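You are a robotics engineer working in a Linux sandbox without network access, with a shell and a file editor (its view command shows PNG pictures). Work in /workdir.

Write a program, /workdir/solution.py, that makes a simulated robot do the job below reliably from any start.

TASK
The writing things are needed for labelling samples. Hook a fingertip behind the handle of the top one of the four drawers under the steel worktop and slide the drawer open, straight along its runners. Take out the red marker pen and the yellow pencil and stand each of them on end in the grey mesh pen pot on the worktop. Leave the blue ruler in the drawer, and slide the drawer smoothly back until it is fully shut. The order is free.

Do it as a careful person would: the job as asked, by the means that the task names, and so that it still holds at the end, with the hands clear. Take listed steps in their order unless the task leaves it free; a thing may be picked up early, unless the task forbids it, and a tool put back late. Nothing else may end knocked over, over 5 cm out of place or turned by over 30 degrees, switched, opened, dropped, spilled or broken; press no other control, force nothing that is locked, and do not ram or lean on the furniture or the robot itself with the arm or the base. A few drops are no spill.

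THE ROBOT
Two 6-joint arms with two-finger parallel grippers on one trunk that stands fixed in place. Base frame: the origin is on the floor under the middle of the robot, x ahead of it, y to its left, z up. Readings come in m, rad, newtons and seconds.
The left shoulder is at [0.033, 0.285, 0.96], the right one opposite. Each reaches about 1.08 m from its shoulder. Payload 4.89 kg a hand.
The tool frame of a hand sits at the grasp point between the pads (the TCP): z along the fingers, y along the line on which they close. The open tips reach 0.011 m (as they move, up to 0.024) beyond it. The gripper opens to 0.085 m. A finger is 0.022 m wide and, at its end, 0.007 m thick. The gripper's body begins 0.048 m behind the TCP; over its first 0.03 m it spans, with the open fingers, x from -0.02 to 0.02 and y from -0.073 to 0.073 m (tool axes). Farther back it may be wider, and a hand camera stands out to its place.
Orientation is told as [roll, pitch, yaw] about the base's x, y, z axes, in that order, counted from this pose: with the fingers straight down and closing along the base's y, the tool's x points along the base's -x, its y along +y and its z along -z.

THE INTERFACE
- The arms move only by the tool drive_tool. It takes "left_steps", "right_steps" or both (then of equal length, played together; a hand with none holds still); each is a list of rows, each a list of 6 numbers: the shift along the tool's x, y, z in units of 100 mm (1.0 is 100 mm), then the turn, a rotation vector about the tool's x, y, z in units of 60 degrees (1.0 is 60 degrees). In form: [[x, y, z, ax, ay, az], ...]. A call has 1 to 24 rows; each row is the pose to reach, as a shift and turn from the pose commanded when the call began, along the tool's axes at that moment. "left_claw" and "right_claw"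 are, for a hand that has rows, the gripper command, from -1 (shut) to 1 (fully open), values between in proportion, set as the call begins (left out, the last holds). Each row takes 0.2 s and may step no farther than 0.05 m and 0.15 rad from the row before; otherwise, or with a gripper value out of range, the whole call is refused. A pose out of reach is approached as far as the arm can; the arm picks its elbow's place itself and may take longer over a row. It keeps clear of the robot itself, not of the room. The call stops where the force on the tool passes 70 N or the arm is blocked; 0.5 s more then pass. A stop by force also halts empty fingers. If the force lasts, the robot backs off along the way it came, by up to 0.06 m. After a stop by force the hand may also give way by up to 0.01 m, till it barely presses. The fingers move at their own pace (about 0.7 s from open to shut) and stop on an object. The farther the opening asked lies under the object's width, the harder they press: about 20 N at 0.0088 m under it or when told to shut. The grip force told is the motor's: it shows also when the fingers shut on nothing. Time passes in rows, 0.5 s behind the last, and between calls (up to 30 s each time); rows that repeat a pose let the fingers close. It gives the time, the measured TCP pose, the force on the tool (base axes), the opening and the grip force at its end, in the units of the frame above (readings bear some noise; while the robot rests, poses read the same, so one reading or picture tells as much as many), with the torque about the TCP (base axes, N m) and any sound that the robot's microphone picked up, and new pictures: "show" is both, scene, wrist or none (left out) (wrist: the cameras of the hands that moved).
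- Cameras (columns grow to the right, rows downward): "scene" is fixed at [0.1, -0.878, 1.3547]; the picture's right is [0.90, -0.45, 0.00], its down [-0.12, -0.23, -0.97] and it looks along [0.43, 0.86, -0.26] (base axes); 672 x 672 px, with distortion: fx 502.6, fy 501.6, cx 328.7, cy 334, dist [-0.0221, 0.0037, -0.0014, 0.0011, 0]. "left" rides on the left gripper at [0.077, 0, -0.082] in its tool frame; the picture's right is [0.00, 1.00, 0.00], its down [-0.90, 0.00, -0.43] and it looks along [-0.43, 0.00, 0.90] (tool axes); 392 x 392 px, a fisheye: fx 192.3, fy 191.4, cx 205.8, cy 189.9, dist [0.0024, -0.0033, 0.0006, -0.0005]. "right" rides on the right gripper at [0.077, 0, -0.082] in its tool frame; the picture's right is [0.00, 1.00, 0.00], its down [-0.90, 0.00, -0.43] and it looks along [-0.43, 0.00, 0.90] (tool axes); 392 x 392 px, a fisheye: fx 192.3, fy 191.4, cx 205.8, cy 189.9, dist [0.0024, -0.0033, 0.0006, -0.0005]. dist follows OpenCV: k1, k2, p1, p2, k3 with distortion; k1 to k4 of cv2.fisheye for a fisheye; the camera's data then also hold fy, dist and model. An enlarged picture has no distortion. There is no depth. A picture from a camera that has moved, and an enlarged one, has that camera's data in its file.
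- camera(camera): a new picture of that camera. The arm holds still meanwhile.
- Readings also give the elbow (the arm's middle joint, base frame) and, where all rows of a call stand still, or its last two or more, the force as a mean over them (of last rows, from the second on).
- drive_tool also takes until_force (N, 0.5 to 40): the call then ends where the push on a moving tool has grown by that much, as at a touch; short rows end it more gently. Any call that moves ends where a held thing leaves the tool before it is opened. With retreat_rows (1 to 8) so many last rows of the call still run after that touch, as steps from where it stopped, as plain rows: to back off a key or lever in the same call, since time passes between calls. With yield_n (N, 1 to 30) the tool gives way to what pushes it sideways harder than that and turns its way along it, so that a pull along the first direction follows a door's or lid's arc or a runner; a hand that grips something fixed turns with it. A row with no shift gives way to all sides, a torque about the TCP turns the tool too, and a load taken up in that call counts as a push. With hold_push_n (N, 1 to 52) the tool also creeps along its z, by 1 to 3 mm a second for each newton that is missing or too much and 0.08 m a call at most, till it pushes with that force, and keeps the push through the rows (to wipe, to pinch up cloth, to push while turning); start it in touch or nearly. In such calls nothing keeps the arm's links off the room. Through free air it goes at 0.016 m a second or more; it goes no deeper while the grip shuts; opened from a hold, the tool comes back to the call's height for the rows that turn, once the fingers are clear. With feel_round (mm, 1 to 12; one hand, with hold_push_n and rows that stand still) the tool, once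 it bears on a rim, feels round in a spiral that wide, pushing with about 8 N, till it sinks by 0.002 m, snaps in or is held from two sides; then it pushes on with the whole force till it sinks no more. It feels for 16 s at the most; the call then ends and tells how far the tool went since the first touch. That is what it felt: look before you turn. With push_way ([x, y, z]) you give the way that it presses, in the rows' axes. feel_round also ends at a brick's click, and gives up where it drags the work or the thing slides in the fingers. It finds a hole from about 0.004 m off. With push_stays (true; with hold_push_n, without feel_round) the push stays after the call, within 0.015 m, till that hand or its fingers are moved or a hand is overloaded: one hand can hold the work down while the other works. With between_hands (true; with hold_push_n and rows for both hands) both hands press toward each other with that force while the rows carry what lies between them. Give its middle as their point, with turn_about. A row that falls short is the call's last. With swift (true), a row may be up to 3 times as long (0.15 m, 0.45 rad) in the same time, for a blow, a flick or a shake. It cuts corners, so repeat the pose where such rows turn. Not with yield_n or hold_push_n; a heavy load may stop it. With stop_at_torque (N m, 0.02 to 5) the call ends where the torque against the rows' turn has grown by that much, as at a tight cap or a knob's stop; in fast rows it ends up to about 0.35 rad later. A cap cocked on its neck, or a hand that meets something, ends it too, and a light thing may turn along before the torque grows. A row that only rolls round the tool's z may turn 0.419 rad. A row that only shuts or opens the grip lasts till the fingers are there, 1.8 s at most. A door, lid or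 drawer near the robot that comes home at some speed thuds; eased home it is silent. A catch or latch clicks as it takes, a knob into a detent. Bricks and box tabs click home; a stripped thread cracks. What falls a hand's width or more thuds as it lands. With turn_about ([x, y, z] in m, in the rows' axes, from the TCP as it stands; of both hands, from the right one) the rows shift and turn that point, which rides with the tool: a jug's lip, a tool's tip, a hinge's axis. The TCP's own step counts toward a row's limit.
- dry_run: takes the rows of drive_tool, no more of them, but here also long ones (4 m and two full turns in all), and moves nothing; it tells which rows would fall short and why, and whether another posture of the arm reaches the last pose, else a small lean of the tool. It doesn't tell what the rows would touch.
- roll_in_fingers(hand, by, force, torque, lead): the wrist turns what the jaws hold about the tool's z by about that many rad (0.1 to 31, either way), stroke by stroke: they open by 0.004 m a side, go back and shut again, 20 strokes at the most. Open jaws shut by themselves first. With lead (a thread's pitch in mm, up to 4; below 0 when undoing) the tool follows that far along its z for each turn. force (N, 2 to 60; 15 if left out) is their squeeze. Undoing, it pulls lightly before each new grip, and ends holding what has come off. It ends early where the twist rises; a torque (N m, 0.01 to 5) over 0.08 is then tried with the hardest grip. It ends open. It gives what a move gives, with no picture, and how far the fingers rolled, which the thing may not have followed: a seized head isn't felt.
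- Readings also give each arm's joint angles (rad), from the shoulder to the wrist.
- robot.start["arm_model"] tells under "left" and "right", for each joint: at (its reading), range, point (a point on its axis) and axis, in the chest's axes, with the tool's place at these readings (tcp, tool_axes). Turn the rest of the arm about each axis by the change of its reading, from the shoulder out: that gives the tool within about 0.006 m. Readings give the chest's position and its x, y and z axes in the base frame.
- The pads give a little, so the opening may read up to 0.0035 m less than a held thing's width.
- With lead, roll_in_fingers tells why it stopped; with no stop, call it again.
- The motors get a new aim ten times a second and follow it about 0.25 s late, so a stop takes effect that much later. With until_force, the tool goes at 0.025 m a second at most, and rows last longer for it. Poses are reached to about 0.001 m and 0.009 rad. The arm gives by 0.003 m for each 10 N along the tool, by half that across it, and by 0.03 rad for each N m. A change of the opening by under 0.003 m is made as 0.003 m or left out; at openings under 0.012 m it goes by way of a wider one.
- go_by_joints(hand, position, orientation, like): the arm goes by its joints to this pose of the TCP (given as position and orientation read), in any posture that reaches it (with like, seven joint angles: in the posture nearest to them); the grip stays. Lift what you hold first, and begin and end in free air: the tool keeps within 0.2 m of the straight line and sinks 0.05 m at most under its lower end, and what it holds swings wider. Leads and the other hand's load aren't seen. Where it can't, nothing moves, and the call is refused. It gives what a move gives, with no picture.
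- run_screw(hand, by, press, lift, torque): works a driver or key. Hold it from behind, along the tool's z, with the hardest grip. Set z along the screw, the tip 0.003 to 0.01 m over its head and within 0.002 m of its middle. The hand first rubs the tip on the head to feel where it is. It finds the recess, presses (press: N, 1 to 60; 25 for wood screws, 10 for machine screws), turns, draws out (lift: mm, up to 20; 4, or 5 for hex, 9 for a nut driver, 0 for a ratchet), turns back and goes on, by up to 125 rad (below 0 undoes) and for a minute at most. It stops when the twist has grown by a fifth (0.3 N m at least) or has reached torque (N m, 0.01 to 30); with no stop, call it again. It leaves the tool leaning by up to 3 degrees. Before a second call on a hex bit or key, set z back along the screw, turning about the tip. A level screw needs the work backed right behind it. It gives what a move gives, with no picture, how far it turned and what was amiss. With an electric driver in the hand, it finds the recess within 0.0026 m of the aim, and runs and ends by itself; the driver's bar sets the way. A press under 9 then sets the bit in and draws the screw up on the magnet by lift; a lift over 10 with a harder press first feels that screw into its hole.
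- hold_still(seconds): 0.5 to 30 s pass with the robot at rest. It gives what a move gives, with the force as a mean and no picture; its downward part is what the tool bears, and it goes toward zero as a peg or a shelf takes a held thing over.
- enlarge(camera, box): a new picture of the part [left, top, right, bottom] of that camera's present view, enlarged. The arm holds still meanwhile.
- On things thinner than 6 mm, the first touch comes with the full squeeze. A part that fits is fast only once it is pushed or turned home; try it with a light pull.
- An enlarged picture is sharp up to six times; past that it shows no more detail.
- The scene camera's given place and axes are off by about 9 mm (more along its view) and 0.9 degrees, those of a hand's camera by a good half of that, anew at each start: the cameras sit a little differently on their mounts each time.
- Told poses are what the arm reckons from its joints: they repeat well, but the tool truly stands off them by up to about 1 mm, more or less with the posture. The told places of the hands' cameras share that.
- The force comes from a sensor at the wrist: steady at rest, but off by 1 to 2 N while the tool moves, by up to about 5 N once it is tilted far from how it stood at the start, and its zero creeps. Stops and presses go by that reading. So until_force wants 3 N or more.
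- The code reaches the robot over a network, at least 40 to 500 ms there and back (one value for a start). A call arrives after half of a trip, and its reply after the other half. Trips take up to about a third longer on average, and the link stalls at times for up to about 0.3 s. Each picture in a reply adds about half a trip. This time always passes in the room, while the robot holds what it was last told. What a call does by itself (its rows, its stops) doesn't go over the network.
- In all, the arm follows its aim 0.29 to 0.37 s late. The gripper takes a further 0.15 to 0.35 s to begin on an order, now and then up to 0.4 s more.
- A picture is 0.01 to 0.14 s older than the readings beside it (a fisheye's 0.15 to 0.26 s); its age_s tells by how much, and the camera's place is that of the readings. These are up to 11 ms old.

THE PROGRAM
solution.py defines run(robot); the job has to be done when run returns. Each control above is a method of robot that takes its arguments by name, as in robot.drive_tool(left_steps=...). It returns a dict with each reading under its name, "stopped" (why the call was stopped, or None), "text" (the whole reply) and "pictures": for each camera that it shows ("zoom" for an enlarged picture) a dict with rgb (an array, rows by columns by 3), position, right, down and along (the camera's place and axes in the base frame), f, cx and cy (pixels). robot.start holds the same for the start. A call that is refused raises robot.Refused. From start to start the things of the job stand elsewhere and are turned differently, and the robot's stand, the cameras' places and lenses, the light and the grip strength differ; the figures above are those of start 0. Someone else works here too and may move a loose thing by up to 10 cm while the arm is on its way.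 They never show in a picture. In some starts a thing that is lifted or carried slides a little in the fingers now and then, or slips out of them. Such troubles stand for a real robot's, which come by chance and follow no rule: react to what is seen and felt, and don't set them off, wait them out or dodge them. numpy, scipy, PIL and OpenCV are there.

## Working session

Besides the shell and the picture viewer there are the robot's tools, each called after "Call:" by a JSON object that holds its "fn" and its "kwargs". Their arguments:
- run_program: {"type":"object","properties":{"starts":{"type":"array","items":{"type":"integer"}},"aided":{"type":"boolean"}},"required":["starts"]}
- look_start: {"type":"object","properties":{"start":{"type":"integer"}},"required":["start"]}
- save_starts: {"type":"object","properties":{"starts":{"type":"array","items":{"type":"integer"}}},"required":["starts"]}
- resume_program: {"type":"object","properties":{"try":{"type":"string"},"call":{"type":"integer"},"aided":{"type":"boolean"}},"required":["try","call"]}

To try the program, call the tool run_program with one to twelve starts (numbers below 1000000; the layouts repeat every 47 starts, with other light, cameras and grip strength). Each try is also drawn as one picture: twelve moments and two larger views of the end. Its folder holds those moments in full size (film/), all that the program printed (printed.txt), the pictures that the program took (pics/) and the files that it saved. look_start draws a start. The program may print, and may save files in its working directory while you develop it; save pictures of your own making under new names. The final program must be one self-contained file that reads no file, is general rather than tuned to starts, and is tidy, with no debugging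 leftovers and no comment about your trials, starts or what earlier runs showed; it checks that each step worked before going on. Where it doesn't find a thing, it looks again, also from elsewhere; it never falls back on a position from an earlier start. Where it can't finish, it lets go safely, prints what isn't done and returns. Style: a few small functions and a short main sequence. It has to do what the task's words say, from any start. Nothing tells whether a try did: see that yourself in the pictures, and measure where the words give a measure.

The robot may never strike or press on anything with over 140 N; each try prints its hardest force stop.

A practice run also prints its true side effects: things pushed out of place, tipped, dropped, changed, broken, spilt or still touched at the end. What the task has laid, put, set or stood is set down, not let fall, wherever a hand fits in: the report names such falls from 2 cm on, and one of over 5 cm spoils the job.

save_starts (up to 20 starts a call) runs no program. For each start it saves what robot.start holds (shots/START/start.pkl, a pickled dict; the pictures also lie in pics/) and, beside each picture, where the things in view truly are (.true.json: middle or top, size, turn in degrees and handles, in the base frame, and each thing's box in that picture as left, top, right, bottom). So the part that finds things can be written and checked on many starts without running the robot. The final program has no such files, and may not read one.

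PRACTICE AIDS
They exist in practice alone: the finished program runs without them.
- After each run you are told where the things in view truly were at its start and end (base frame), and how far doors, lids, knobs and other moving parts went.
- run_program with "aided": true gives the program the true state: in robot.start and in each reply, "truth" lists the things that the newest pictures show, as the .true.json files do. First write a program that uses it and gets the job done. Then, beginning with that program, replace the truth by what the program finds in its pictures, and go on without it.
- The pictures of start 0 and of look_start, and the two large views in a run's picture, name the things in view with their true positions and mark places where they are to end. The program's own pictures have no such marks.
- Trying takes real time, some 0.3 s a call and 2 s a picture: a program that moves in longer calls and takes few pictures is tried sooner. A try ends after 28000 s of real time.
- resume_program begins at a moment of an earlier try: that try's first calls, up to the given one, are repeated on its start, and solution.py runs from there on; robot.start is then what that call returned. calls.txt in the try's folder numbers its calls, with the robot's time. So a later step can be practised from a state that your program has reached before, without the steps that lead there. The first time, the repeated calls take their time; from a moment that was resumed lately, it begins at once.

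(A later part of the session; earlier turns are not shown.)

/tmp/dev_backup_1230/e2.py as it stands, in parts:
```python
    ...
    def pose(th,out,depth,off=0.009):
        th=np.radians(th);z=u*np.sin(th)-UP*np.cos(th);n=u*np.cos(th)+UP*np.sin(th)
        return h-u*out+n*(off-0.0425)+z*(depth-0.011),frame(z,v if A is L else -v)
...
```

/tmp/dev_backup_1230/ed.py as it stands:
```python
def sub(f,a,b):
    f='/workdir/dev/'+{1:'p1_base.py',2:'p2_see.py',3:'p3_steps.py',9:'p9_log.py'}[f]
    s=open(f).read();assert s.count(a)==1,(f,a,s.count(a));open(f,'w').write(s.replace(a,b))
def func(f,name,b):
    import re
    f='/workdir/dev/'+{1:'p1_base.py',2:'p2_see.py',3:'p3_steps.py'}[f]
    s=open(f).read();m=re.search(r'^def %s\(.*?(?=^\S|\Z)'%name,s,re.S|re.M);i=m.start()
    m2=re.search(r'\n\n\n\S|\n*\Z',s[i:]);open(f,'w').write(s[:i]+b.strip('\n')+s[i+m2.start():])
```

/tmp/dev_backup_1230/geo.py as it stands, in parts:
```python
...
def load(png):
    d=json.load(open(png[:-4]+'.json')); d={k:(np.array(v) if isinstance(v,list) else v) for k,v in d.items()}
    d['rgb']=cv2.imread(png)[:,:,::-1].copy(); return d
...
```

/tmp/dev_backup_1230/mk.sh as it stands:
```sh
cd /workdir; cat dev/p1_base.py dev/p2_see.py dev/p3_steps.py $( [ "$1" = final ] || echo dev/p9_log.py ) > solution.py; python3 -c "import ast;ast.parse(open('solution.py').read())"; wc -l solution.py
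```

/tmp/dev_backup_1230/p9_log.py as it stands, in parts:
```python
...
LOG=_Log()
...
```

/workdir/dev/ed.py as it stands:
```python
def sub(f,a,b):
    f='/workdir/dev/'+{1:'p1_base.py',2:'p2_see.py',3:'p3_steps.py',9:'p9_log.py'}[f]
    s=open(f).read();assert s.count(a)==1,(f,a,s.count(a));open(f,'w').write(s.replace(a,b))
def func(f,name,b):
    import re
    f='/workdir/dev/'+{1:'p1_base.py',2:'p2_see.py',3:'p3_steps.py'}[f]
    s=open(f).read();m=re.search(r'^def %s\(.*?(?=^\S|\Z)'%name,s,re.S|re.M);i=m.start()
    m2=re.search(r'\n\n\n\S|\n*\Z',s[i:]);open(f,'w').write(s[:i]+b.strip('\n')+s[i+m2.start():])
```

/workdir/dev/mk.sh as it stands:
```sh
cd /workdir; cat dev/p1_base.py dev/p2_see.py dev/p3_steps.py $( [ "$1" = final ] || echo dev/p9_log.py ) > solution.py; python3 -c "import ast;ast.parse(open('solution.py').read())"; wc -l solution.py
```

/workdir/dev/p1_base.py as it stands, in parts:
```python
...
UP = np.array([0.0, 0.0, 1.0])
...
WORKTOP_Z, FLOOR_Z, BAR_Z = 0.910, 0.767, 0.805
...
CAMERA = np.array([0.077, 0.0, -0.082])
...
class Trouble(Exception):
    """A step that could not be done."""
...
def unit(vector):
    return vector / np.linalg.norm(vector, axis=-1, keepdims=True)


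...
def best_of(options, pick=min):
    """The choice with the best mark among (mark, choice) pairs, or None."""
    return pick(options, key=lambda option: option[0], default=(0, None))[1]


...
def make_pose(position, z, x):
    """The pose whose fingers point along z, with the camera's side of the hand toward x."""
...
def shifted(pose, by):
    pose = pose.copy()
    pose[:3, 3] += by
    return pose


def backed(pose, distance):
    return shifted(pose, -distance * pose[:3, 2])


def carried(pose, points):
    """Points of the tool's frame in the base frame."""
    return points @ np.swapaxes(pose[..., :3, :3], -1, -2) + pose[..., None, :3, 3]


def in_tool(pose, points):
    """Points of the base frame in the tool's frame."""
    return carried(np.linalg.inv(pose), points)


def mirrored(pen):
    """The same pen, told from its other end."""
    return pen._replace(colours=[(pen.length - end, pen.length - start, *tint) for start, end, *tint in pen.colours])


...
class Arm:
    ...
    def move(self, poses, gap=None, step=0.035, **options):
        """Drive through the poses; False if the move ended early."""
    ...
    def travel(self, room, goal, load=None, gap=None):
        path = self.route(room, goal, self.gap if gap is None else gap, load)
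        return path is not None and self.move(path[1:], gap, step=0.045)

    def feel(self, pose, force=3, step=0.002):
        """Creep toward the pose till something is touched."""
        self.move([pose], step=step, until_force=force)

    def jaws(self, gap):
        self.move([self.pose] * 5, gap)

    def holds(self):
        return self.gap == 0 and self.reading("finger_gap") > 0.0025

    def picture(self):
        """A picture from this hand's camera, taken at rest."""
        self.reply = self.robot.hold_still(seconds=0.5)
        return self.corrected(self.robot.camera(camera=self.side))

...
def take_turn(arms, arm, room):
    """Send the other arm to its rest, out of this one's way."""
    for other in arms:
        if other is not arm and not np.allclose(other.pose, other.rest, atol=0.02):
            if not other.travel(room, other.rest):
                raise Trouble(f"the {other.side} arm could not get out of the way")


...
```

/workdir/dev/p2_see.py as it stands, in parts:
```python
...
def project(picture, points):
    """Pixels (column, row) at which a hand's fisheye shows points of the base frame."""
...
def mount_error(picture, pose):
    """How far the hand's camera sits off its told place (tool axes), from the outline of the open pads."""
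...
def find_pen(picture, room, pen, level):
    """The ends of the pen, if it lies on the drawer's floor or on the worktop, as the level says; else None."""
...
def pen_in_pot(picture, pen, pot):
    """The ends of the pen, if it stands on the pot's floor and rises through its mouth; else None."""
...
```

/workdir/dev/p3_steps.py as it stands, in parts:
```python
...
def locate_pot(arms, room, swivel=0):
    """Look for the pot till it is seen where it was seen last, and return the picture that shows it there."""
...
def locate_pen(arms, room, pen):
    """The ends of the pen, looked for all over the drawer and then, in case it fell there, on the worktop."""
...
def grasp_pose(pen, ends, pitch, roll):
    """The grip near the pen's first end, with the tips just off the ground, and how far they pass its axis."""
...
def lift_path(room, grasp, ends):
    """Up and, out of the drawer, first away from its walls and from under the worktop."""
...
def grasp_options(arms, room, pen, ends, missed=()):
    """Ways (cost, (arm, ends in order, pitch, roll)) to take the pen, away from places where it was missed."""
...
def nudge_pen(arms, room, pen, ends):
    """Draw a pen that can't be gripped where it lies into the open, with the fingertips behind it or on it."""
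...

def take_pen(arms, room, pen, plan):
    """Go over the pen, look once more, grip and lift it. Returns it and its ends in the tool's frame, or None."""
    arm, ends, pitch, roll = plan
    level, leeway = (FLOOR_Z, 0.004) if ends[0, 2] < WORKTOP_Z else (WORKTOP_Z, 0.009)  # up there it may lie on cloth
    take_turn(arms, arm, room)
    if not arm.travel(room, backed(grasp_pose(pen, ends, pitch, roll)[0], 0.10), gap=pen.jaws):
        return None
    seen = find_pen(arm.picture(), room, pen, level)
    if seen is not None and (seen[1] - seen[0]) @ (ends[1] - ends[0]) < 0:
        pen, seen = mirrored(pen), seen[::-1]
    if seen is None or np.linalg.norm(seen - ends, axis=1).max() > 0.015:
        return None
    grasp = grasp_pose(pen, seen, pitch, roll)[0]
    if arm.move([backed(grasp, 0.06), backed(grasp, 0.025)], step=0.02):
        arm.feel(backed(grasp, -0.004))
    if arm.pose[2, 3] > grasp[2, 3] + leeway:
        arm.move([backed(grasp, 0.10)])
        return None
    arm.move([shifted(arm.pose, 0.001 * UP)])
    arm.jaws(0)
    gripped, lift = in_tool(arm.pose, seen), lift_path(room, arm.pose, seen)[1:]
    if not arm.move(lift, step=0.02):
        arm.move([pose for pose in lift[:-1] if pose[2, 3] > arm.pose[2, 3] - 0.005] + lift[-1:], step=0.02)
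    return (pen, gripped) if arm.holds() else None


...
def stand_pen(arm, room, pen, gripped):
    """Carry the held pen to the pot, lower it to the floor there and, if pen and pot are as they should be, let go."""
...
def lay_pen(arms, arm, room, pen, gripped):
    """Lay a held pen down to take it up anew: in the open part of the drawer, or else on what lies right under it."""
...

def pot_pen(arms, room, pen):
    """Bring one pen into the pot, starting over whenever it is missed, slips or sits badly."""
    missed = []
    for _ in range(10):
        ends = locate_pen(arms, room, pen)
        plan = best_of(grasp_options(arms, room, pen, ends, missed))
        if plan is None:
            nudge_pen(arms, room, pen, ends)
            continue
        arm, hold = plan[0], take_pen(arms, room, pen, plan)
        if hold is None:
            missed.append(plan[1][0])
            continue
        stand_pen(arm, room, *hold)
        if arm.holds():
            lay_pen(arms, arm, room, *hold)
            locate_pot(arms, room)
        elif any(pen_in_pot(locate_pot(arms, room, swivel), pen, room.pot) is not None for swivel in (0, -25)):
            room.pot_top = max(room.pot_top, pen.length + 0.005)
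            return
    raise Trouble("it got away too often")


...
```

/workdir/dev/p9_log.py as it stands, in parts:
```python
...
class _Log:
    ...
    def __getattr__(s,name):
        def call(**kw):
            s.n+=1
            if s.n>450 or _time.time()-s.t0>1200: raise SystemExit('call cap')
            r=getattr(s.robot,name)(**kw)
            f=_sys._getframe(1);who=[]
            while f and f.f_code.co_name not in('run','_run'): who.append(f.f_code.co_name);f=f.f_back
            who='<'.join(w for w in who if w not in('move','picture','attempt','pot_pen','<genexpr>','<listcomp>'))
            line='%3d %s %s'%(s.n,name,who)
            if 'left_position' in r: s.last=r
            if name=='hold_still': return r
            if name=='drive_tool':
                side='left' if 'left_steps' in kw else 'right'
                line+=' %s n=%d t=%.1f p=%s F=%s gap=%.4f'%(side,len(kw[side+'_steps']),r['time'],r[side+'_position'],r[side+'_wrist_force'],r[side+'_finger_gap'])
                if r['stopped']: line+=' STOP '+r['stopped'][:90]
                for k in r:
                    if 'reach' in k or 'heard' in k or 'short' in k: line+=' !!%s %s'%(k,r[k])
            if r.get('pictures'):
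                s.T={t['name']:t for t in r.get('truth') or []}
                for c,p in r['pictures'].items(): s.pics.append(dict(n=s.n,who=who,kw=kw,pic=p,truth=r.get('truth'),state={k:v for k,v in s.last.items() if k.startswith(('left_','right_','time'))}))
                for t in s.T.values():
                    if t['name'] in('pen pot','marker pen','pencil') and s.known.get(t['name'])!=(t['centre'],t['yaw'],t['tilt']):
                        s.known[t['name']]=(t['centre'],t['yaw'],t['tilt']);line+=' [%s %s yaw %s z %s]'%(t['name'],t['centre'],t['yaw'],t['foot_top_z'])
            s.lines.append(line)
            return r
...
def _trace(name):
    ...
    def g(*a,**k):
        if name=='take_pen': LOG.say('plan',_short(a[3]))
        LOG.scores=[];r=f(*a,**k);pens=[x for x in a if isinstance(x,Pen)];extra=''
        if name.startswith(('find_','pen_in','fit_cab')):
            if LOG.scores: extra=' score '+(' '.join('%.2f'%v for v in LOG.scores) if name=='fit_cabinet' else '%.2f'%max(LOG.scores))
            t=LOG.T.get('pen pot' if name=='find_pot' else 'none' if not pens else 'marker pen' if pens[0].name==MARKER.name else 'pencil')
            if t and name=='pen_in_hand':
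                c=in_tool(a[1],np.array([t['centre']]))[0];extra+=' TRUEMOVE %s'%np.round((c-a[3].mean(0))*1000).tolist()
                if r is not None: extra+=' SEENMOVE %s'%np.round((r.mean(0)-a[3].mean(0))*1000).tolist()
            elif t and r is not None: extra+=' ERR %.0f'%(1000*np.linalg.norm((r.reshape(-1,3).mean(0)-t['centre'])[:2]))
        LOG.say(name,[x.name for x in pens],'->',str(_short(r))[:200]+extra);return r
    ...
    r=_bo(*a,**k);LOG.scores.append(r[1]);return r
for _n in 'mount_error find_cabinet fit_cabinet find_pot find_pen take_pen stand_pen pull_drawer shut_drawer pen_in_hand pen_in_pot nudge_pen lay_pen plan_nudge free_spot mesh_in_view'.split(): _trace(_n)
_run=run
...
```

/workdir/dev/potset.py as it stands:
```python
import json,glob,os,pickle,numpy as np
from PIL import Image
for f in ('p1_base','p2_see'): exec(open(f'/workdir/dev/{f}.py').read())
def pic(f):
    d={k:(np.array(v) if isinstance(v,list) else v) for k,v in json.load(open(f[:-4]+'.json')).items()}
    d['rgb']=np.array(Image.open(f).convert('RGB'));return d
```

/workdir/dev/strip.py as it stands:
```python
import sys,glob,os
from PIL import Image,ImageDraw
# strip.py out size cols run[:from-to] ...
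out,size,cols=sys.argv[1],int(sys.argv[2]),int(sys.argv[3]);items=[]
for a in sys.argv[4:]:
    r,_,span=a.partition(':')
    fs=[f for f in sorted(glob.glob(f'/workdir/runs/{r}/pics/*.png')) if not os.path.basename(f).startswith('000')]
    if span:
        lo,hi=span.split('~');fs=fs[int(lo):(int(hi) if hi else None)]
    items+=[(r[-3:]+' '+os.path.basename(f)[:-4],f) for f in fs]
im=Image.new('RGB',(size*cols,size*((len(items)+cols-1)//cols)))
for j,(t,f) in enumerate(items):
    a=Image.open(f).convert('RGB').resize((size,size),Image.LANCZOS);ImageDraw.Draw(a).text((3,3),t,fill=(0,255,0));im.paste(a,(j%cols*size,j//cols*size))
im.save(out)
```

Call:
{"fn": "run_program", "kwargs": {"starts": [365,470,471,472,473,474,475,476,477,478,479,480], "aided": false}}

```text
start 365: the program ran to its end; ended at 241 s after 90 calls; force stops 0; side effects: none; picture: runs/035_start365/film.png
truly, at the start (base frame, m): top sink unit drawer middle [1.075, 0.114, 0.787], slid to 0.0 (shut 0.0, open 0.475); pen pot middle [0.897, 0.011, 0.959], turned 18.0 degrees
truly, at the end (base frame, m): top sink unit drawer middle [1.075, 0.114, 0.787], slid to -0.0 (shut 0.0, open 0.475); marker pen middle [0.902, -0.045, 0.98], turned 153.0 degrees; pen pot middle [0.886, -0.041, 0.959], turned 18.0 degrees; pencil middle [0.899, -0.058, 0.999], turned -151.0 degrees
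truly, parts that move: top sink unit drawer slides from 0 (shut) to 475 (open) mm: 0 at the start, 0 to 465.1 on the way, -0 at the end; second sink unit drawer slides from 0 (shut) to 475 (open) mm: 0 at the start, 0 to 0 on the way, 0 at the end; third sink unit drawer slides from 0 (shut) to 475 (open) mm: 0 at the start, 0 to 0 on the way, 0 at the end

start 470: the program ran to its end; ended at 205 s after 84 calls; force stops 0; side effects: none; picture: runs/035_start470/film.png
truly, at the start (base frame, m): top sink unit drawer middle [0.975, 0.164, 0.787], slid to 0.0 (shut 0.0, open 0.475); pen pot middle [1.041, -0.146, 0.959], turned -99.0 degrees
truly, at the end (base frame, m): top sink unit drawer middle [0.975, 0.164, 0.787], slid to -0.0 (shut 0.0, open 0.475); marker pen middle [1.055, -0.139, 0.979], turned -161.0 degrees; pen pot middle [1.041, -0.146, 0.959], turned -99.0 degrees; pencil middle [1.05, -0.128, 0.986], turned -152.0 degrees
truly, parts that move: top sink unit drawer slides from 0 (shut) to 475 (open) mm: 0 at the start, 0 to 445.3 on the way, -0 at the end; tap spout turns from 0 (shut) to 60 (open) degrees: 0 at the start, 0 to 0 on the way, 0 at the end; second sink unit drawer slides from 0 (shut) to 475 (open) mm: 0 at the start, 0 to 0 on the way, 0 at the end; third sink unit drawer slides from 0 (shut) to 475 (open) mm: 0 at the start, 0 to 0 on the way, 0 at the end

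start 471: the program ran to its end; ended at 257 s after 102 calls; force stops 0; side effects: none; picture: runs/035_start471/film.png
truly, at the start (base frame, m): top sink unit drawer middle [1.025, 0.114, 0.787], slid to 0.0 (shut 0.0, open 0.475); pen pot middle [0.88, -0.184, 0.959], turned 129.0 degrees
truly, at the end (base frame, m): top sink unit drawer middle [1.025, 0.114, 0.787], slid to -0.0 (shut 0.0, open 0.475); marker pen middle [0.894, -0.191, 0.98], turned -31.0 degrees; pen pot middle [0.88, -0.184, 0.959], turned 129.0 degrees; pencil middle [0.888, -0.201, 0.986], turned 151.0 degrees
truly, parts that move: top sink unit drawer slides from 0 (shut) to 475 (open) mm: 0 at the start, 0 to 461.7 on the way, -0 at the end; second sink unit drawer slides from 0 (shut) to 475 (open) mm: 0 at the start, 0 to 0 on the way, 0 at the end; third sink unit drawer slides from 0 (shut) to 475 (open) mm: 0 at the start, 0 to 0 on the way, 0 at the end

start 472: the program ran to its end; ended at 176 s after 80 calls; force stops 0; side effects: none; picture: runs/035_start472/film.png
truly, at the start (base frame, m): top sink unit drawer middle [0.876, -0.714, 0.787], slid to 0.0 (shut 0.0, open 0.475); pen pot middle [0.744, -0.756, 0.959], turned -132.0 degrees
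truly, at the end (base frame, m): top sink unit drawer middle [0.876, -0.714, 0.787], slid to -0.0 (shut 0.0, open 0.475); marker pen middle [0.755, -0.767, 0.979], turned 145.0 degrees; pen pot middle [0.744, -0.757, 0.959], turned -132.0 degrees; pencil middle [0.763, -0.756, 0.986], turned -28.0 degrees
truly, parts that move: top sink unit drawer slides from 0 (shut) to 475 (open) mm: 0 at the start, 0 to 464.9 on the way, -0 at the end; second sink unit drawer slides from 0 (shut) to 475 (open) mm: 0 at the start, 0 to 0 on the way, 0 at the end; third sink unit drawer slides from 0 (shut) to 475 (open) mm: 0 at the start, 0 to 0 on the way, 0 at the end

start 473: the program ran to its end; ended at 181 s after 82 calls; force stops 0; side effects: none; picture: runs/035_start473/film.png
truly, at the start (base frame, m): top sink unit drawer middle [1.125, 0.114, 0.787], slid to 0.0 (shut 0.0, open 0.475); pen pot middle [1.05, -0.163, 0.959], turned 86.0 degrees
truly, at the end (base frame, m): top sink unit drawer middle [1.125, 0.114, 0.787], slid to -0.0 (shut 0.0, open 0.475); marker pen middle [1.064, -0.156, 0.98], turned 26.0 degrees; pen pot middle [1.05, -0.163, 0.959], turned 86.0 degrees; pencil middle [1.069, -0.167, 0.987], turned 21.0 degrees
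truly, parts that move: top sink unit drawer slides from 0 (shut) to 475 (open) mm: 0 at the start, 0 to 459.6 on the way, -0 at the end; second sink unit drawer slides from 0 (shut) to 475 (open) mm: 0 at the start, 0 to 0 on the way, 0 at the end; third sink unit drawer slides from 0 (shut) to 475 (open) mm: 0 at the start, 0 to 0 on the way, 0 at the end

start 474: the program ran to its end; ended at 175 s after 79 calls; force stops 0; side effects: none; picture: runs/035_start474/film.png
truly, at the start (base frame, m): top sink unit drawer middle [1.018, -0.149, 0.787], slid to 0.0 (shut 0.0, open 0.475); pen pot middle [0.721, -0.259, 0.959], turned 75.0 degrees
truly, at the end (base frame, m): top sink unit drawer middle [1.018, -0.149, 0.787], slid to -0.0 (shut 0.0, open 0.475); marker pen middle [0.732, -0.272, 0.98], turned -41.0 degrees; pen pot middle [0.722, -0.26, 0.959], turned 75.0 degrees; pencil middle [0.741, -0.263, 0.987], turned -43.0 degrees; tap spout middle [0.706, -0.779, 1.182], turned to 0.0 degrees (shut 0.0, open 60.0)
truly, parts that move: top sink unit drawer slides from 0 (shut) to 475 (open) mm: 0 at the start, 0 to 467.2 on the way, -0 at the end; tap spout turns from 0 (shut) to 60 (open) degrees: 0 at the start, 0 to 0 on the way, 0 at the end; second sink unit drawer slides from 0 (shut) to 475 (open) mm: 0 at the start, 0 to 0 on the way, 0 at the end; third sink unit drawer slides from 0 (shut) to 475 (open) mm: 0 at the start, 0 to 0 on the way, 0 at the end

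start 475: the program ran to its end; ended at 210 s after 89 calls; force stops 0; side effects: none; picture: runs/035_start475/film.png
truly, at the start (base frame, m): top sink unit drawer middle [0.975, 0.164, 0.787], slid to 0.0 (shut 0.0, open 0.475); pen pot middle [0.791, -0.099, 0.959], turned 105.0 degrees
truly, at the end (base frame, m): top sink unit drawer middle [0.975, 0.164, 0.787], slid to -0.0 (shut 0.0, open 0.475); marker pen middle [0.808, -0.102, 0.98], turned 156.0 degrees; pen pot middle [0.791, -0.099, 0.959], turned 105.0 degrees; pencil middle [0.802, -0.115, 0.987], turned -24.0 degrees
truly, parts that move: top sink unit drawer slides from 0 (shut) to 475 (open) mm: 0 at the start, 0 to 444.4 on the way, -0 at the end; second sink unit drawer slides from 0 (shut) to 475 (open) mm: 0 at the start, 0 to 0 on the way, 0 at the end; third sink unit drawer slides from 0 (shut) to 475 (open) mm: 0 at the start, 0 to 0 on the way, 0 at the end

start 476: the program ran to its end; ended at 224 s after 90 calls; force stops 0; side effects: none; picture: runs/035_start476/film.png
truly, at the start (base frame, m): top sink unit drawer middle [1.088, -0.149, 0.787], slid to 0.0 (shut 0.0, open 0.475); pen pot middle [0.796, -0.321, 0.959], turned 36.0 degrees
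truly, at the end (base frame, m): top sink unit drawer middle [1.088, -0.149, 0.787], slid to -0.0 (shut 0.0, open 0.475); marker pen middle [0.811, -0.323, 0.979], turned 2.0 degrees; pen pot middle [0.797, -0.321, 0.959], turned 36.0 degrees; pencil middle [0.823, -0.307, 0.998], turned -13.0 degrees; tap spout middle [0.777, -0.779, 1.182], turned to 0.0 degrees (shut 0.0, open 60.0)
truly, parts that move: top sink unit drawer slides from 0 (shut) to 475 (open) mm: 0 at the start, 0 to 461.6 on the way, -0 at the end; tap spout turns from 0 (shut) to 60 (open) degrees: 0 at the start, 0 to 0 on the way, 0 at the end; second sink unit drawer slides from 0 (shut) to 475 (open) mm: 0 at the start, 0 to 0 on the way, 0 at the end; third sink unit drawer slides from 0 (shut) to 475 (open) mm: 0 at the start, 0 to 0 on the way, 0 at the end

start 477: the program ran to its end; ended at 288 s after 115 calls; force stops 0; side effects: none; picture: runs/035_start477/film.png
truly, at the start (base frame, m): top sink unit drawer middle [0.975, 0.064, 0.787], slid to 0.0 (shut 0.0, open 0.475); pen pot middle [0.956, -0.228, 0.959], turned 130.0 degrees
truly, at the end (base frame, m): top sink unit drawer middle [0.975, 0.064, 0.787], slid to -0.0 (shut 0.0, open 0.475); marker pen middle [0.968, -0.229, 0.977], turned 16.0 degrees; pen pot middle [0.957, -0.228, 0.959], turned 130.0 degrees; pencil middle [0.97, -0.212, 0.988], turned 11.0 degrees
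truly, parts that move: top sink unit drawer slides from 0 (shut) to 475 (open) mm: 0 at the start, 0 to 444.7 on the way, -0 at the end; second sink unit drawer slides from 0 (shut) to 475 (open) mm: 0 at the start, 0 to 0 on the way, 0 at the end; third sink unit drawer slides from 0 (shut) to 475 (open) mm: 0 at the start, 0 to 0 on the way, 0 at the end

start 478: the program ran to its end; ended at 236 s after 88 calls; force stops 0; side effects: none; picture: runs/035_start478/film.png
truly, at the start (base frame, m): top sink unit drawer middle [0.975, -0.036, 0.787], slid to 0.0 (shut 0.0, open 0.475); pen pot middle [0.994, -0.141, 0.959], turned -60.0 degrees
truly, at the end (base frame, m): top sink unit drawer middle [0.975, -0.036, 0.787], slid to -0.0 (shut 0.0, open 0.475); marker pen middle [1.01, -0.142, 0.979], turned -176.0 degrees; pen pot middle [0.994, -0.141, 0.959], turned -60.0 degrees; pencil middle [1.009, -0.128, 0.987], turned -177.0 degrees
truly, parts that move: top sink unit drawer slides from 0 (shut) to 475 (open) mm: 0 at the start, 0 to 442.5 on the way, -0 at the end; second sink unit drawer slides from 0 (shut) to 475 (open) mm: 0 at the start, 0 to 0 on the way, 0 at the end; third sink unit drawer slides from 0 (shut) to 475 (open) mm: 0 at the start, 0 to 0 on the way, 0 at the end

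start 479: the program ran to its end; ended at 195 s after 83 calls; force stops 0; side effects: none; picture: runs/035_start479/film.png
truly, at the start (base frame, m): top sink unit drawer middle [1.175, 0.114, 0.787], slid to 0.0 (shut 0.0, open 0.475); pen pot middle [0.965, -0.145, 0.959], turned 14.0 degrees
truly, at the end (base frame, m): top sink unit drawer middle [1.175, 0.114, 0.787], slid to -0.0 (shut 0.0, open 0.475); marker pen middle [0.98, -0.141, 0.979], turned -163.0 degrees; pen pot middle [0.965, -0.145, 0.959], turned 14.0 degrees; pencil middle [0.977, -0.131, 0.986], turned -161.0 degrees
truly, parts that move: top sink unit drawer slides from 0 (shut) to 475 (open) mm: 0 at the start, 0 to 464.2 on the way, -0 at the end; second sink unit drawer slides from 0 (shut) to 475 (open) mm: 0 at the start, 0 to 0 on the way, 0 at the end; third sink unit drawer slides from 0 (shut) to 475 (open) mm: 0 at the start, 0 to 0 on the way, 0 at the end

start 480: the program ran to its end; ended at 244 s after 97 calls; force stops 0; side effects: none; picture: runs/035_start480/film.png
truly, at the start (base frame, m): top sink unit drawer middle [0.925, 0.114, 0.787], slid to 0.0 (shut 0.0, open 0.475); pen pot middle [0.944, -0.025, 0.959], turned -110.0 degrees
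truly, at the end (base frame, m): top sink unit drawer middle [0.925, 0.114, 0.787], slid to -0.0 (shut 0.0, open 0.475); marker pen middle [0.958, -0.031, 0.98], turned -20.0 degrees; pen pot middle [0.944, -0.025, 0.959], turned -110.0 degrees; pencil middle [0.954, -0.042, 0.987], turned 162.0 degrees
truly, parts that move: top sink unit drawer slides from 0 (shut) to 475 (open) mm: 0 at the start, 0 to 454.9 on the way, -0 at the end; second sink unit drawer slides from 0 (shut) to 475 (open) mm: 0 at the start, 0 to 0 on the way, 0 at the end; third sink unit drawer slides from 0 (shut) to 475 (open) mm: 0 at the start, 0 to 0 on the way, 0 at the end
```

```bash
cd /workdir && for d in runs/035_start*; do echo "$d: printed $(wc -c < $d/printed.txt) cams $(grep -c camera $d/calls.txt) calls $(wc -l < $d/calls.txt)"; done
```

```text
runs/035_start365: printed 0 cams 18 calls 90
runs/035_start470: printed 0 cams 17 calls 84
runs/035_start471: printed 0 cams 19 calls 102
runs/035_start472: printed 0 cams 17 calls 80
runs/035_start473: printed 0 cams 17 calls 82
runs/035_start474: printed 0 cams 16 calls 79
runs/035_start475: printed 0 cams 17 calls 89
runs/035_start476: printed 0 cams 17 calls 90
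runs/035_start477: printed 0 cams 25 calls 115
runs/035_start478: printed 0 cams 17 calls 88
runs/035_start479: printed 0 cams 17 calls 83
runs/035_start480: printed 0 cams 17 calls 97
```

```bash
cd /workdir && python3 dev/strip.py /tmp/m.png 170 10 035_start365:1~11 035_start474:6~16 035_start477:3~23 035_start471:3~; sed -n 30,44p runs/035_start474/calls.txt | tr '\n' ';'
```

```text
30 69.5 s camera;31 73.3 s drive_tool;32 76.8 s drive_tool;33 77.9 s hold_still;34 78.0 s camera;35 80.2 s drive_tool;36 81.3 s hold_still;37 81.4 s camera;38 82.4 s drive_tool;39 85.2 s drive_tool;40 87.5 s drive_tool;41 90.1 s drive_tool;42 92.8 s drive_tool;43 93.9 s hold_still;44 94.0 s camera;
```

View /tmp/m.png

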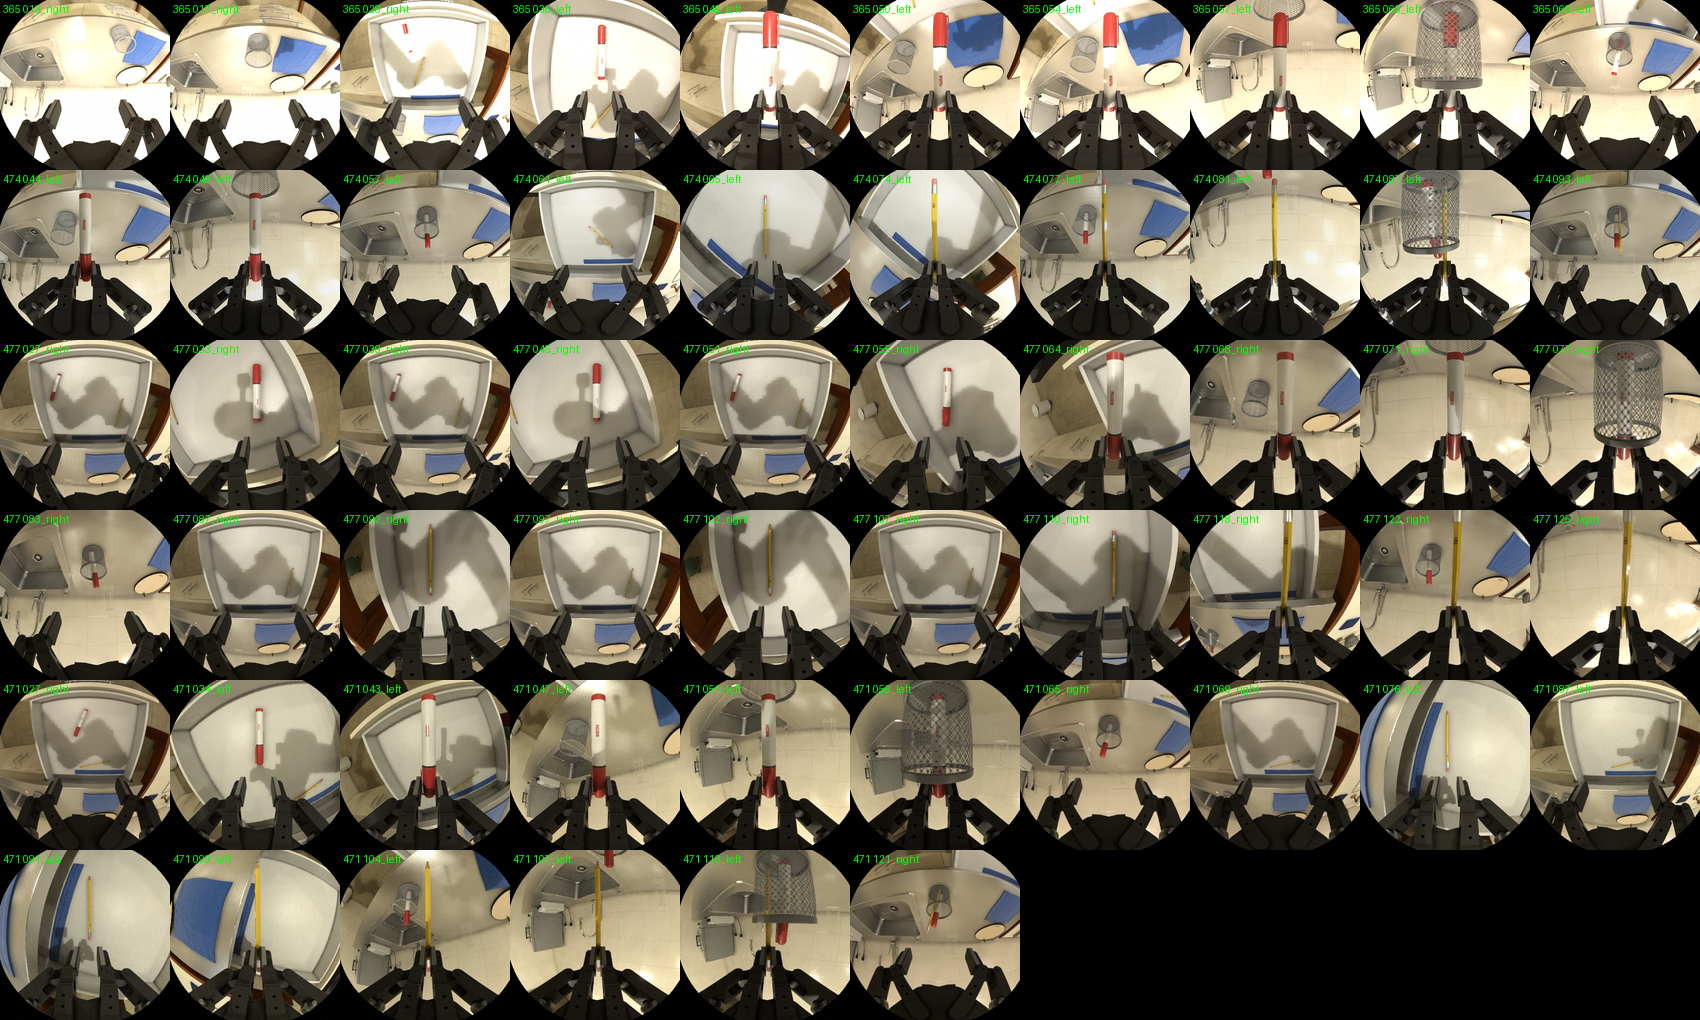

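```bash
cd /workdir && python3 - <<'EOF'
exec(open('/workdir/dev/ed.py').read())
func(3,'take_pen','''
def look_closely(arms, room, pen, plan):
    """Go over the pen as planned, and return its ends as they are seen from there, or None."""
    arm, ends, pitch, roll = plan
    take_turn(arms, arm, room)
    if not arm.travel(room, backed(grasp_pose(pen, ends, pitch, roll)[0], 0.10), gap=pen.jaws):
        return None
    return find_pen(arm.picture(), room, pen, FLOOR_Z if ends[0, 2] < WORKTOP_Z else WORKTOP_Z)


def take_pen(arm, room, ends, grasp):
    """Go down to the pen, grip and lift it. Returns its ends in the tool's frame, or None."""
    leeway = 0.004 if ends[0, 2] < WORKTOP_Z else 0.009  # up there it may lie on cloth
    if arm.move([backed(grasp, 0.06), backed(grasp, 0.025)], step=0.02):
        arm.feel(backed(grasp, -0.004))
    if arm.pose[2, 3] > grasp[2, 3] + leeway:
        arm.move([backed(grasp, 0.10)])
        return None
    arm.move([shifted(arm.pose, 0.001 * UP)])
    arm.jaws(0)
    gripped, lift = in_tool(arm.pose, ends), lift_path(room, arm.pose, ends)[1:]
    if not arm.move(lift, step=0.02):
        arm.move([pose for pose in lift[:-1] if pose[2, 3] > arm.pose[2, 3] - 0.005] + lift[-1:], step=0.02)
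    return gripped if arm.holds() else None


def fetch_pen(arms, room, pen, missed):
    """Find the pen and lift it, planning anew if a close look shows it elsewhere; nudge it if there is no grip.

    Returns the arm, the pen as told from its gripped end and its ends in the tool's frame; else None.
    """
    ends = locate_pen(arms, room, pen)
    for _ in range(3):
        plan = best_of(grasp_options(arms, room, pen, ends, missed))
        if plan is None:
            nudge_pen(arms, room, pen, ends)
            return None
        (arm, planned, pitch, roll), ends = plan, look_closely(arms, room, pen, plan)
        if ends is None:
            break
        way, seen = (pen, ends) if (ends[1] - ends[0]) @ (planned[1] - planned[0]) > 0 else (mirrored(pen), ends[::-1])
        if np.linalg.norm(seen - planned, axis=1).max() < 0.015:
            gripped = take_pen(arm, room, seen, grasp_pose(pen, seen, pitch, roll)[0])
            if gripped is not None:
                return arm, way, gripped
            break
    missed.append(planned[0])
    return None
''')
func(3,'pot_pen','''
def pot_pen(arms, room, pen):
    """Bring one pen into the pot, starting over whenever it is missed, slips or sits badly."""
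    missed = []
    for _ in range(10):
        fetched = fetch_pen(arms, room, pen, missed)
        if fetched is None:
            continue
        arm, *hold = fetched
        stand_pen(arm, room, *hold)
        if arm.holds():
            lay_pen(arms, arm, room, *hold)
            locate_pot(arms, room)
        elif any(pen_in_pot(locate_pot(arms, room, swivel), pen, room.pot) is not None for swivel in (0, -25)):
            room.pot_top = max(room.pot_top, pen.length + 0.005)
            return
    raise Trouble("it got away too often")
''')
sub(9,"if name=='take_pen': LOG.say","if name=='look_closely': LOG.say")
sub(9,"find_pen take_pen","find_pen look_closely take_pen")
sub(9,"'attempt','pot_pen',","'attempt','pot_pen','fetch_pen',")
EOF
sh dev/mk.sh; awk 'length>120' dev/p3_steps.py
```

```text
1046 solution.py
```

Call:
{"fn": "run_program", "kwargs": {"starts": [477,471,481,482], "aided": true}}

```text
start 477: the program ran to its end; ended at 223 s after 92 calls; force stops 0; side effects: none; picture: runs/036_start477/film.png
truly, at the start (base frame, m): top sink unit drawer middle [0.975, 0.064, 0.787], slid to 0.0 (shut 0.0, open 0.475); pen pot middle [0.956, -0.228, 0.959], turned 130.0 degrees
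truly, at the end (base frame, m): top sink unit drawer middle [0.975, 0.064, 0.787], slid to -0.0 (shut 0.0, open 0.475); marker pen middle [0.963, -0.228, 0.975], turned -163.0 degrees; pen pot middle [0.956, -0.228, 0.959], turned 130.0 degrees; pencil middle [0.969, -0.213, 0.987], turned -169.0 degrees
truly, parts that move: top sink unit drawer slides from 0 (shut) to 475 (open) mm: 0 at the start, 0 to 445.6 on the way, -0 at the end; second sink unit drawer slides from 0 (shut) to 475 (open) mm: 0 at the start, 0 to 0 on the way, 0 at the end; third sink unit drawer slides from 0 (shut) to 475 (open) mm: 0 at the start, 0 to 0 on the way, 0 at the end; tap spout turns from 0 (shut) to 60 (open) degrees: 0 at the start, 0 to 0 on the way, 0 at the end

start 471: the program ran to its end; ended at 229 s after 91 calls; force stops 0; side effects: none; picture: runs/036_start471/film.png
truly, at the start (base frame, m): top sink unit drawer middle [1.025, 0.114, 0.787], slid to 0.0 (shut 0.0, open 0.475); pen pot middle [0.88, -0.184, 0.959], turned 129.0 degrees
truly, at the end (base frame, m): top sink unit drawer middle [1.025, 0.114, 0.787], slid to -0.0 (shut 0.0, open 0.475); marker pen middle [0.894, -0.191, 0.98], turned -30.0 degrees; pen pot middle [0.88, -0.184, 0.959], turned 129.0 degrees; pencil middle [0.888, -0.2, 0.986], turned 146.0 degrees
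truly, parts that move: top sink unit drawer slides from 0 (shut) to 475 (open) mm: 0 at the start, 0 to 462.4 on the way, -0 at the end; second sink unit drawer slides from 0 (shut) to 475 (open) mm: 0 at the start, 0 to 0 on the way, 0 at the end; third sink unit drawer slides from 0 (shut) to 475 (open) mm: 0 at the start, 0 to 0 on the way, 0 at the end

start 481: the program ran to its end; ended at 373 s after 143 calls; force stops 0; side effects: none; picture: runs/036_start481/film.png
truly, at the start (base frame, m): top sink unit drawer middle [0.825, -0.086, 0.787], slid to 0.0 (shut 0.0, open 0.475); pen pot middle [0.931, -0.244, 0.959], turned 99.0 degrees
truly, at the end (base frame, m): top sink unit drawer middle [0.825, -0.086, 0.787], slid to -0.0 (shut 0.0, open 0.475); marker pen middle [0.949, -0.242, 0.98], turned -168.0 degrees; pen pot middle [0.932, -0.244, 0.959], turned 99.0 degrees; pencil middle [0.946, -0.231, 0.987], turned 10.0 degrees
truly, parts that move: top sink unit drawer slides from 0 (shut) to 475 (open) mm: 0 at the start, 0 to 353.7 on the way, -0 at the end; second sink unit drawer slides from 0 (shut) to 475 (open) mm: 0 at the start, 0 to 0 on the way, 0 at the end; third sink unit drawer slides from 0 (shut) to 475 (open) mm: 0 at the start, 0 to 0 on the way, 0 at the end

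start 482: the program ran to its end; ended at 307 s after 110 calls; force stops 0; side effects: none; picture: runs/036_start482/film.png
truly, at the start (base frame, m): top sink unit drawer middle [1.025, 0.014, 0.787], slid to 0.0 (shut 0.0, open 0.475); pen pot middle [1.068, -0.151, 0.959], turned 166.0 degrees
truly, at the end (base frame, m): top sink unit drawer middle [1.025, 0.014, 0.787], slid to -0.0 (shut 0.0, open 0.475); marker pen middle [1.084, -0.151, 0.98], turned 13.0 degrees; pen pot middle [1.068, -0.151, 0.959], turned 166.0 degrees; pencil middle [1.078, -0.135, 0.986], turned -160.0 degrees
truly, parts that move: top sink unit drawer slides from 0 (shut) to 475 (open) mm: 0 at the start, 0 to 462 on the way, -0 at the end; second sink unit drawer slides from 0 (shut) to 475 (open) mm: 0 at the start, 0 to 0 on the way, 0 at the end; third sink unit drawer slides from 0 (shut) to 475 (open) mm: 0 at the start, 0 to 0 on the way, 0 at the end
```

```bash
cd /workdir && python3 dev/summ.py '036_*'; grep -E 'find_pen|mount_err' runs/036_start477/log.txt | cut -c1-150
```

```text
036_start471 n=91 t=228.6 take standM take standP | cabinet=0.80 pot=0.91 pen=0.87 hand=0.77 inpot=0.82 | 
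036_start477 n=92 t=222.8 find_pot-err16@9 find_pot-err15@12 find_penM-err13@20 take find_pot-err14@38 slid[-7,3,-1]@41 standM find_pot-err15@50 pen_in_potM-err13@50 take slid[-8,-1,0]@67 find_pot-err14@71 slid[-8,0,0]@71 pen_in_potM-err12@71 slid[-9,1,1]@74 standP find_pot-err14@84 pen_in_potP-err14@84 | cabinet=0.80 pot=0.90 pen=0.85 hand=0.82 inpot=0.82 | 
036_start481 n=143 t=373.1 nudgeM take slid[-6,0,17]@50 standM slid[-6,0,17]@52 layM take standM STOP@101 no-take_pen@102 take pen_in_potM-err33@121 standP pen_in_potP-err19@134 | cabinet=0.84 pot=0.89 pen=0.79 hand=0.88 inpot=0.65 | 
036_start482 n=110 t=306.9 take standM take standP layP take standP | cabinet=0.86 pot=0.91 pen=0.88 hand=0.76 inpot=0.79 | 
      # mount_error [] -> [-0.0015, -0.0018, 0.0006]
      # mount_error [] -> [0.0042, -0.011, 0.008]
      # find_pen ['red marker'] -> [[0.4175, -0.0732, 0.776], [0.5401, -0.1298, 0.776]] score 0.89 ERR 13
      # find_pen ['red marker'] -> [[0.4376, -0.0614, 0.776], [0.559, -0.1206, 0.776]] score 0.85 ERR 10
      # find_pen ['red marker'] -> [[0.4362, -0.0623, 0.776], [0.5597, -0.1167, 0.776]] score 0.85 ERR 10
      # find_pen ['yellow pencil'] -> [[0.5355, 0.2173, 0.771], [0.707, 0.2044, 0.771]] score 0.89 ERR 9
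      # find_pen ['yellow pencil'] -> [[0.5522, 0.2268, 0.771], [0.7237, 0.214, 0.771]] score 0.95 ERR 10
      # find_pen ['yellow pencil'] -> [[0.5522, 0.2258, 0.771], [0.7238, 0.2141, 0.771]] score 0.93 ERR 10
```

```bash
cd /workdir && grep -h mount_error runs/0[1-3]*/log.txt | python3 -c "
import sys,numpy as np
M=np.array([eval(l.split('->')[1]) for l in sys.stdin]);M=np.unique(M,axis=0)*1000;print(len(M),M.mean(0).round(1),M.std(0).round(1));print(M[np.argsort(-np.linalg.norm(M,axis=1))[:8]].round(1).tolist())"
grep -E 'find_pot|fit_cab' runs/036_start477/log.txt | cut -c1-120
OMP_NUM_THREADS=1 python3 - <<'EOF'
exec(open('/workdir/dev/potset.py').read())
P=pickle.load(open('/workdir/runs/036_start477/pics.pkl','rb'))
ims=[]
def draw(p,pose,m):
    im=cv2.resize(p['rgb'],None,fx=3,fy=3,interpolation=cv2.INTER_CUBIC);im=np.clip(im*1.6,0,255).astype(np.uint8)
    for sh,col in ((m,(255,0,0)),(np.zeros(3),(0,255,0))):
        for side in (-1,1):
            for a,b,n in (((0.011,0.0436,0.011),(0.011,0.0476,0.011),5),((0.008,0.0426,0.011),(-0.008,0.0426,0.011),12),((-0.011,0.0426,0.007),(-0.011,0.0426,-0.022),12)):
                u,v=project(p,carried(pose,np.linspace(a,b,n)*(1,side,1)-sh))
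                for x,y in zip(u,v): cv2.circle(im,(int(x*3+1),int(y*3+1)),1,col,-1)
    return im[600:960]
bo=best_offset
def best_offset(*a):
    global sc;r=bo(*a);sc=r[1];return r
p=pic('/workdir/runs/036_start477/pics/000_right.png')
z=unit(0.9*p['along']-0.43*p['down']);x=unit(-0.43*p['along']-0.9*p['down']);pose=make_pose(p['position'],z,x);pose=shifted(pose,-pose[:3,:3]@CAMERA)
m=mount_error(p,pose);print('start',m.round(4),sc);ims.append(draw(p,pose,m))
for q in P:
    st=q['state']
    if q['kw'].get('camera')=='right' and st['right_finger_gap']>0.084:
        axes=Rotation.from_euler('xyz',st['right_orientation']).as_matrix();pose=make_pose(st['right_position'],-axes[:,2],-axes[:,0])
        m=mount_error(q['pic'],pose);print(q['n'],m.round(4),round(sc,2))
        if len(ims)<2: ims.append(draw(q['pic'],pose,m))
Image.fromarray(np.vstack(ims)).save('/tmp/m.png')
EOF
```

```text
246 [-0.9  0.3  1.6] [3.7 3.2 5.2]
[[9.3, -0.8, -13.6], [11.0, 3.2, -10.6], [-5.7, -2.5, 13.1], [-5.0, -5.2, 12.4], [4.2, -11.0, 8.0], [-5.2, 8.1, 10.2], [-9.5, 1.8, 9.8], [-5.1, 2.4, 12.3]]
      # fit_cabinet [] -> [[0.7265, 0.064, 0.0], -0.17] score 0.80 0.95
      # find_pot [] -> [0.9407, -0.2341, 0.91] score 0.97 ERR 16
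      # find_pot [] -> [0.942, -0.2341, 0.91] score 0.98 ERR 15
      # find_pot [] -> [0.9445, -0.2366, 0.91] score 1.00 ERR 14
      # find_pot [] -> [0.9432, -0.2353, 0.91] score 0.94 ERR 15
      # find_pot [] -> [0.9445, -0.2366, 0.91] score 0.92 ERR 14
      # find_pot [] -> [0.9445, -0.2353, 0.91] score 0.90 ERR 14
start [ 0.004  -0.0104  0.008 ] 0.31151655
9 [ 0.0061 -0.0117  0.0064] 0.34
12 [ 0.0058 -0.0115  0.0067] 0.34
20 [ 0.012   0.0025 -0.0006] 0.25
50 [ 0.0074 -0.0128  0.0044] 0.34
53 [ 0.0073 -0.0128  0.0048] 0.26
84 [ 0.0063 -0.0119  0.0057] 0.34
```

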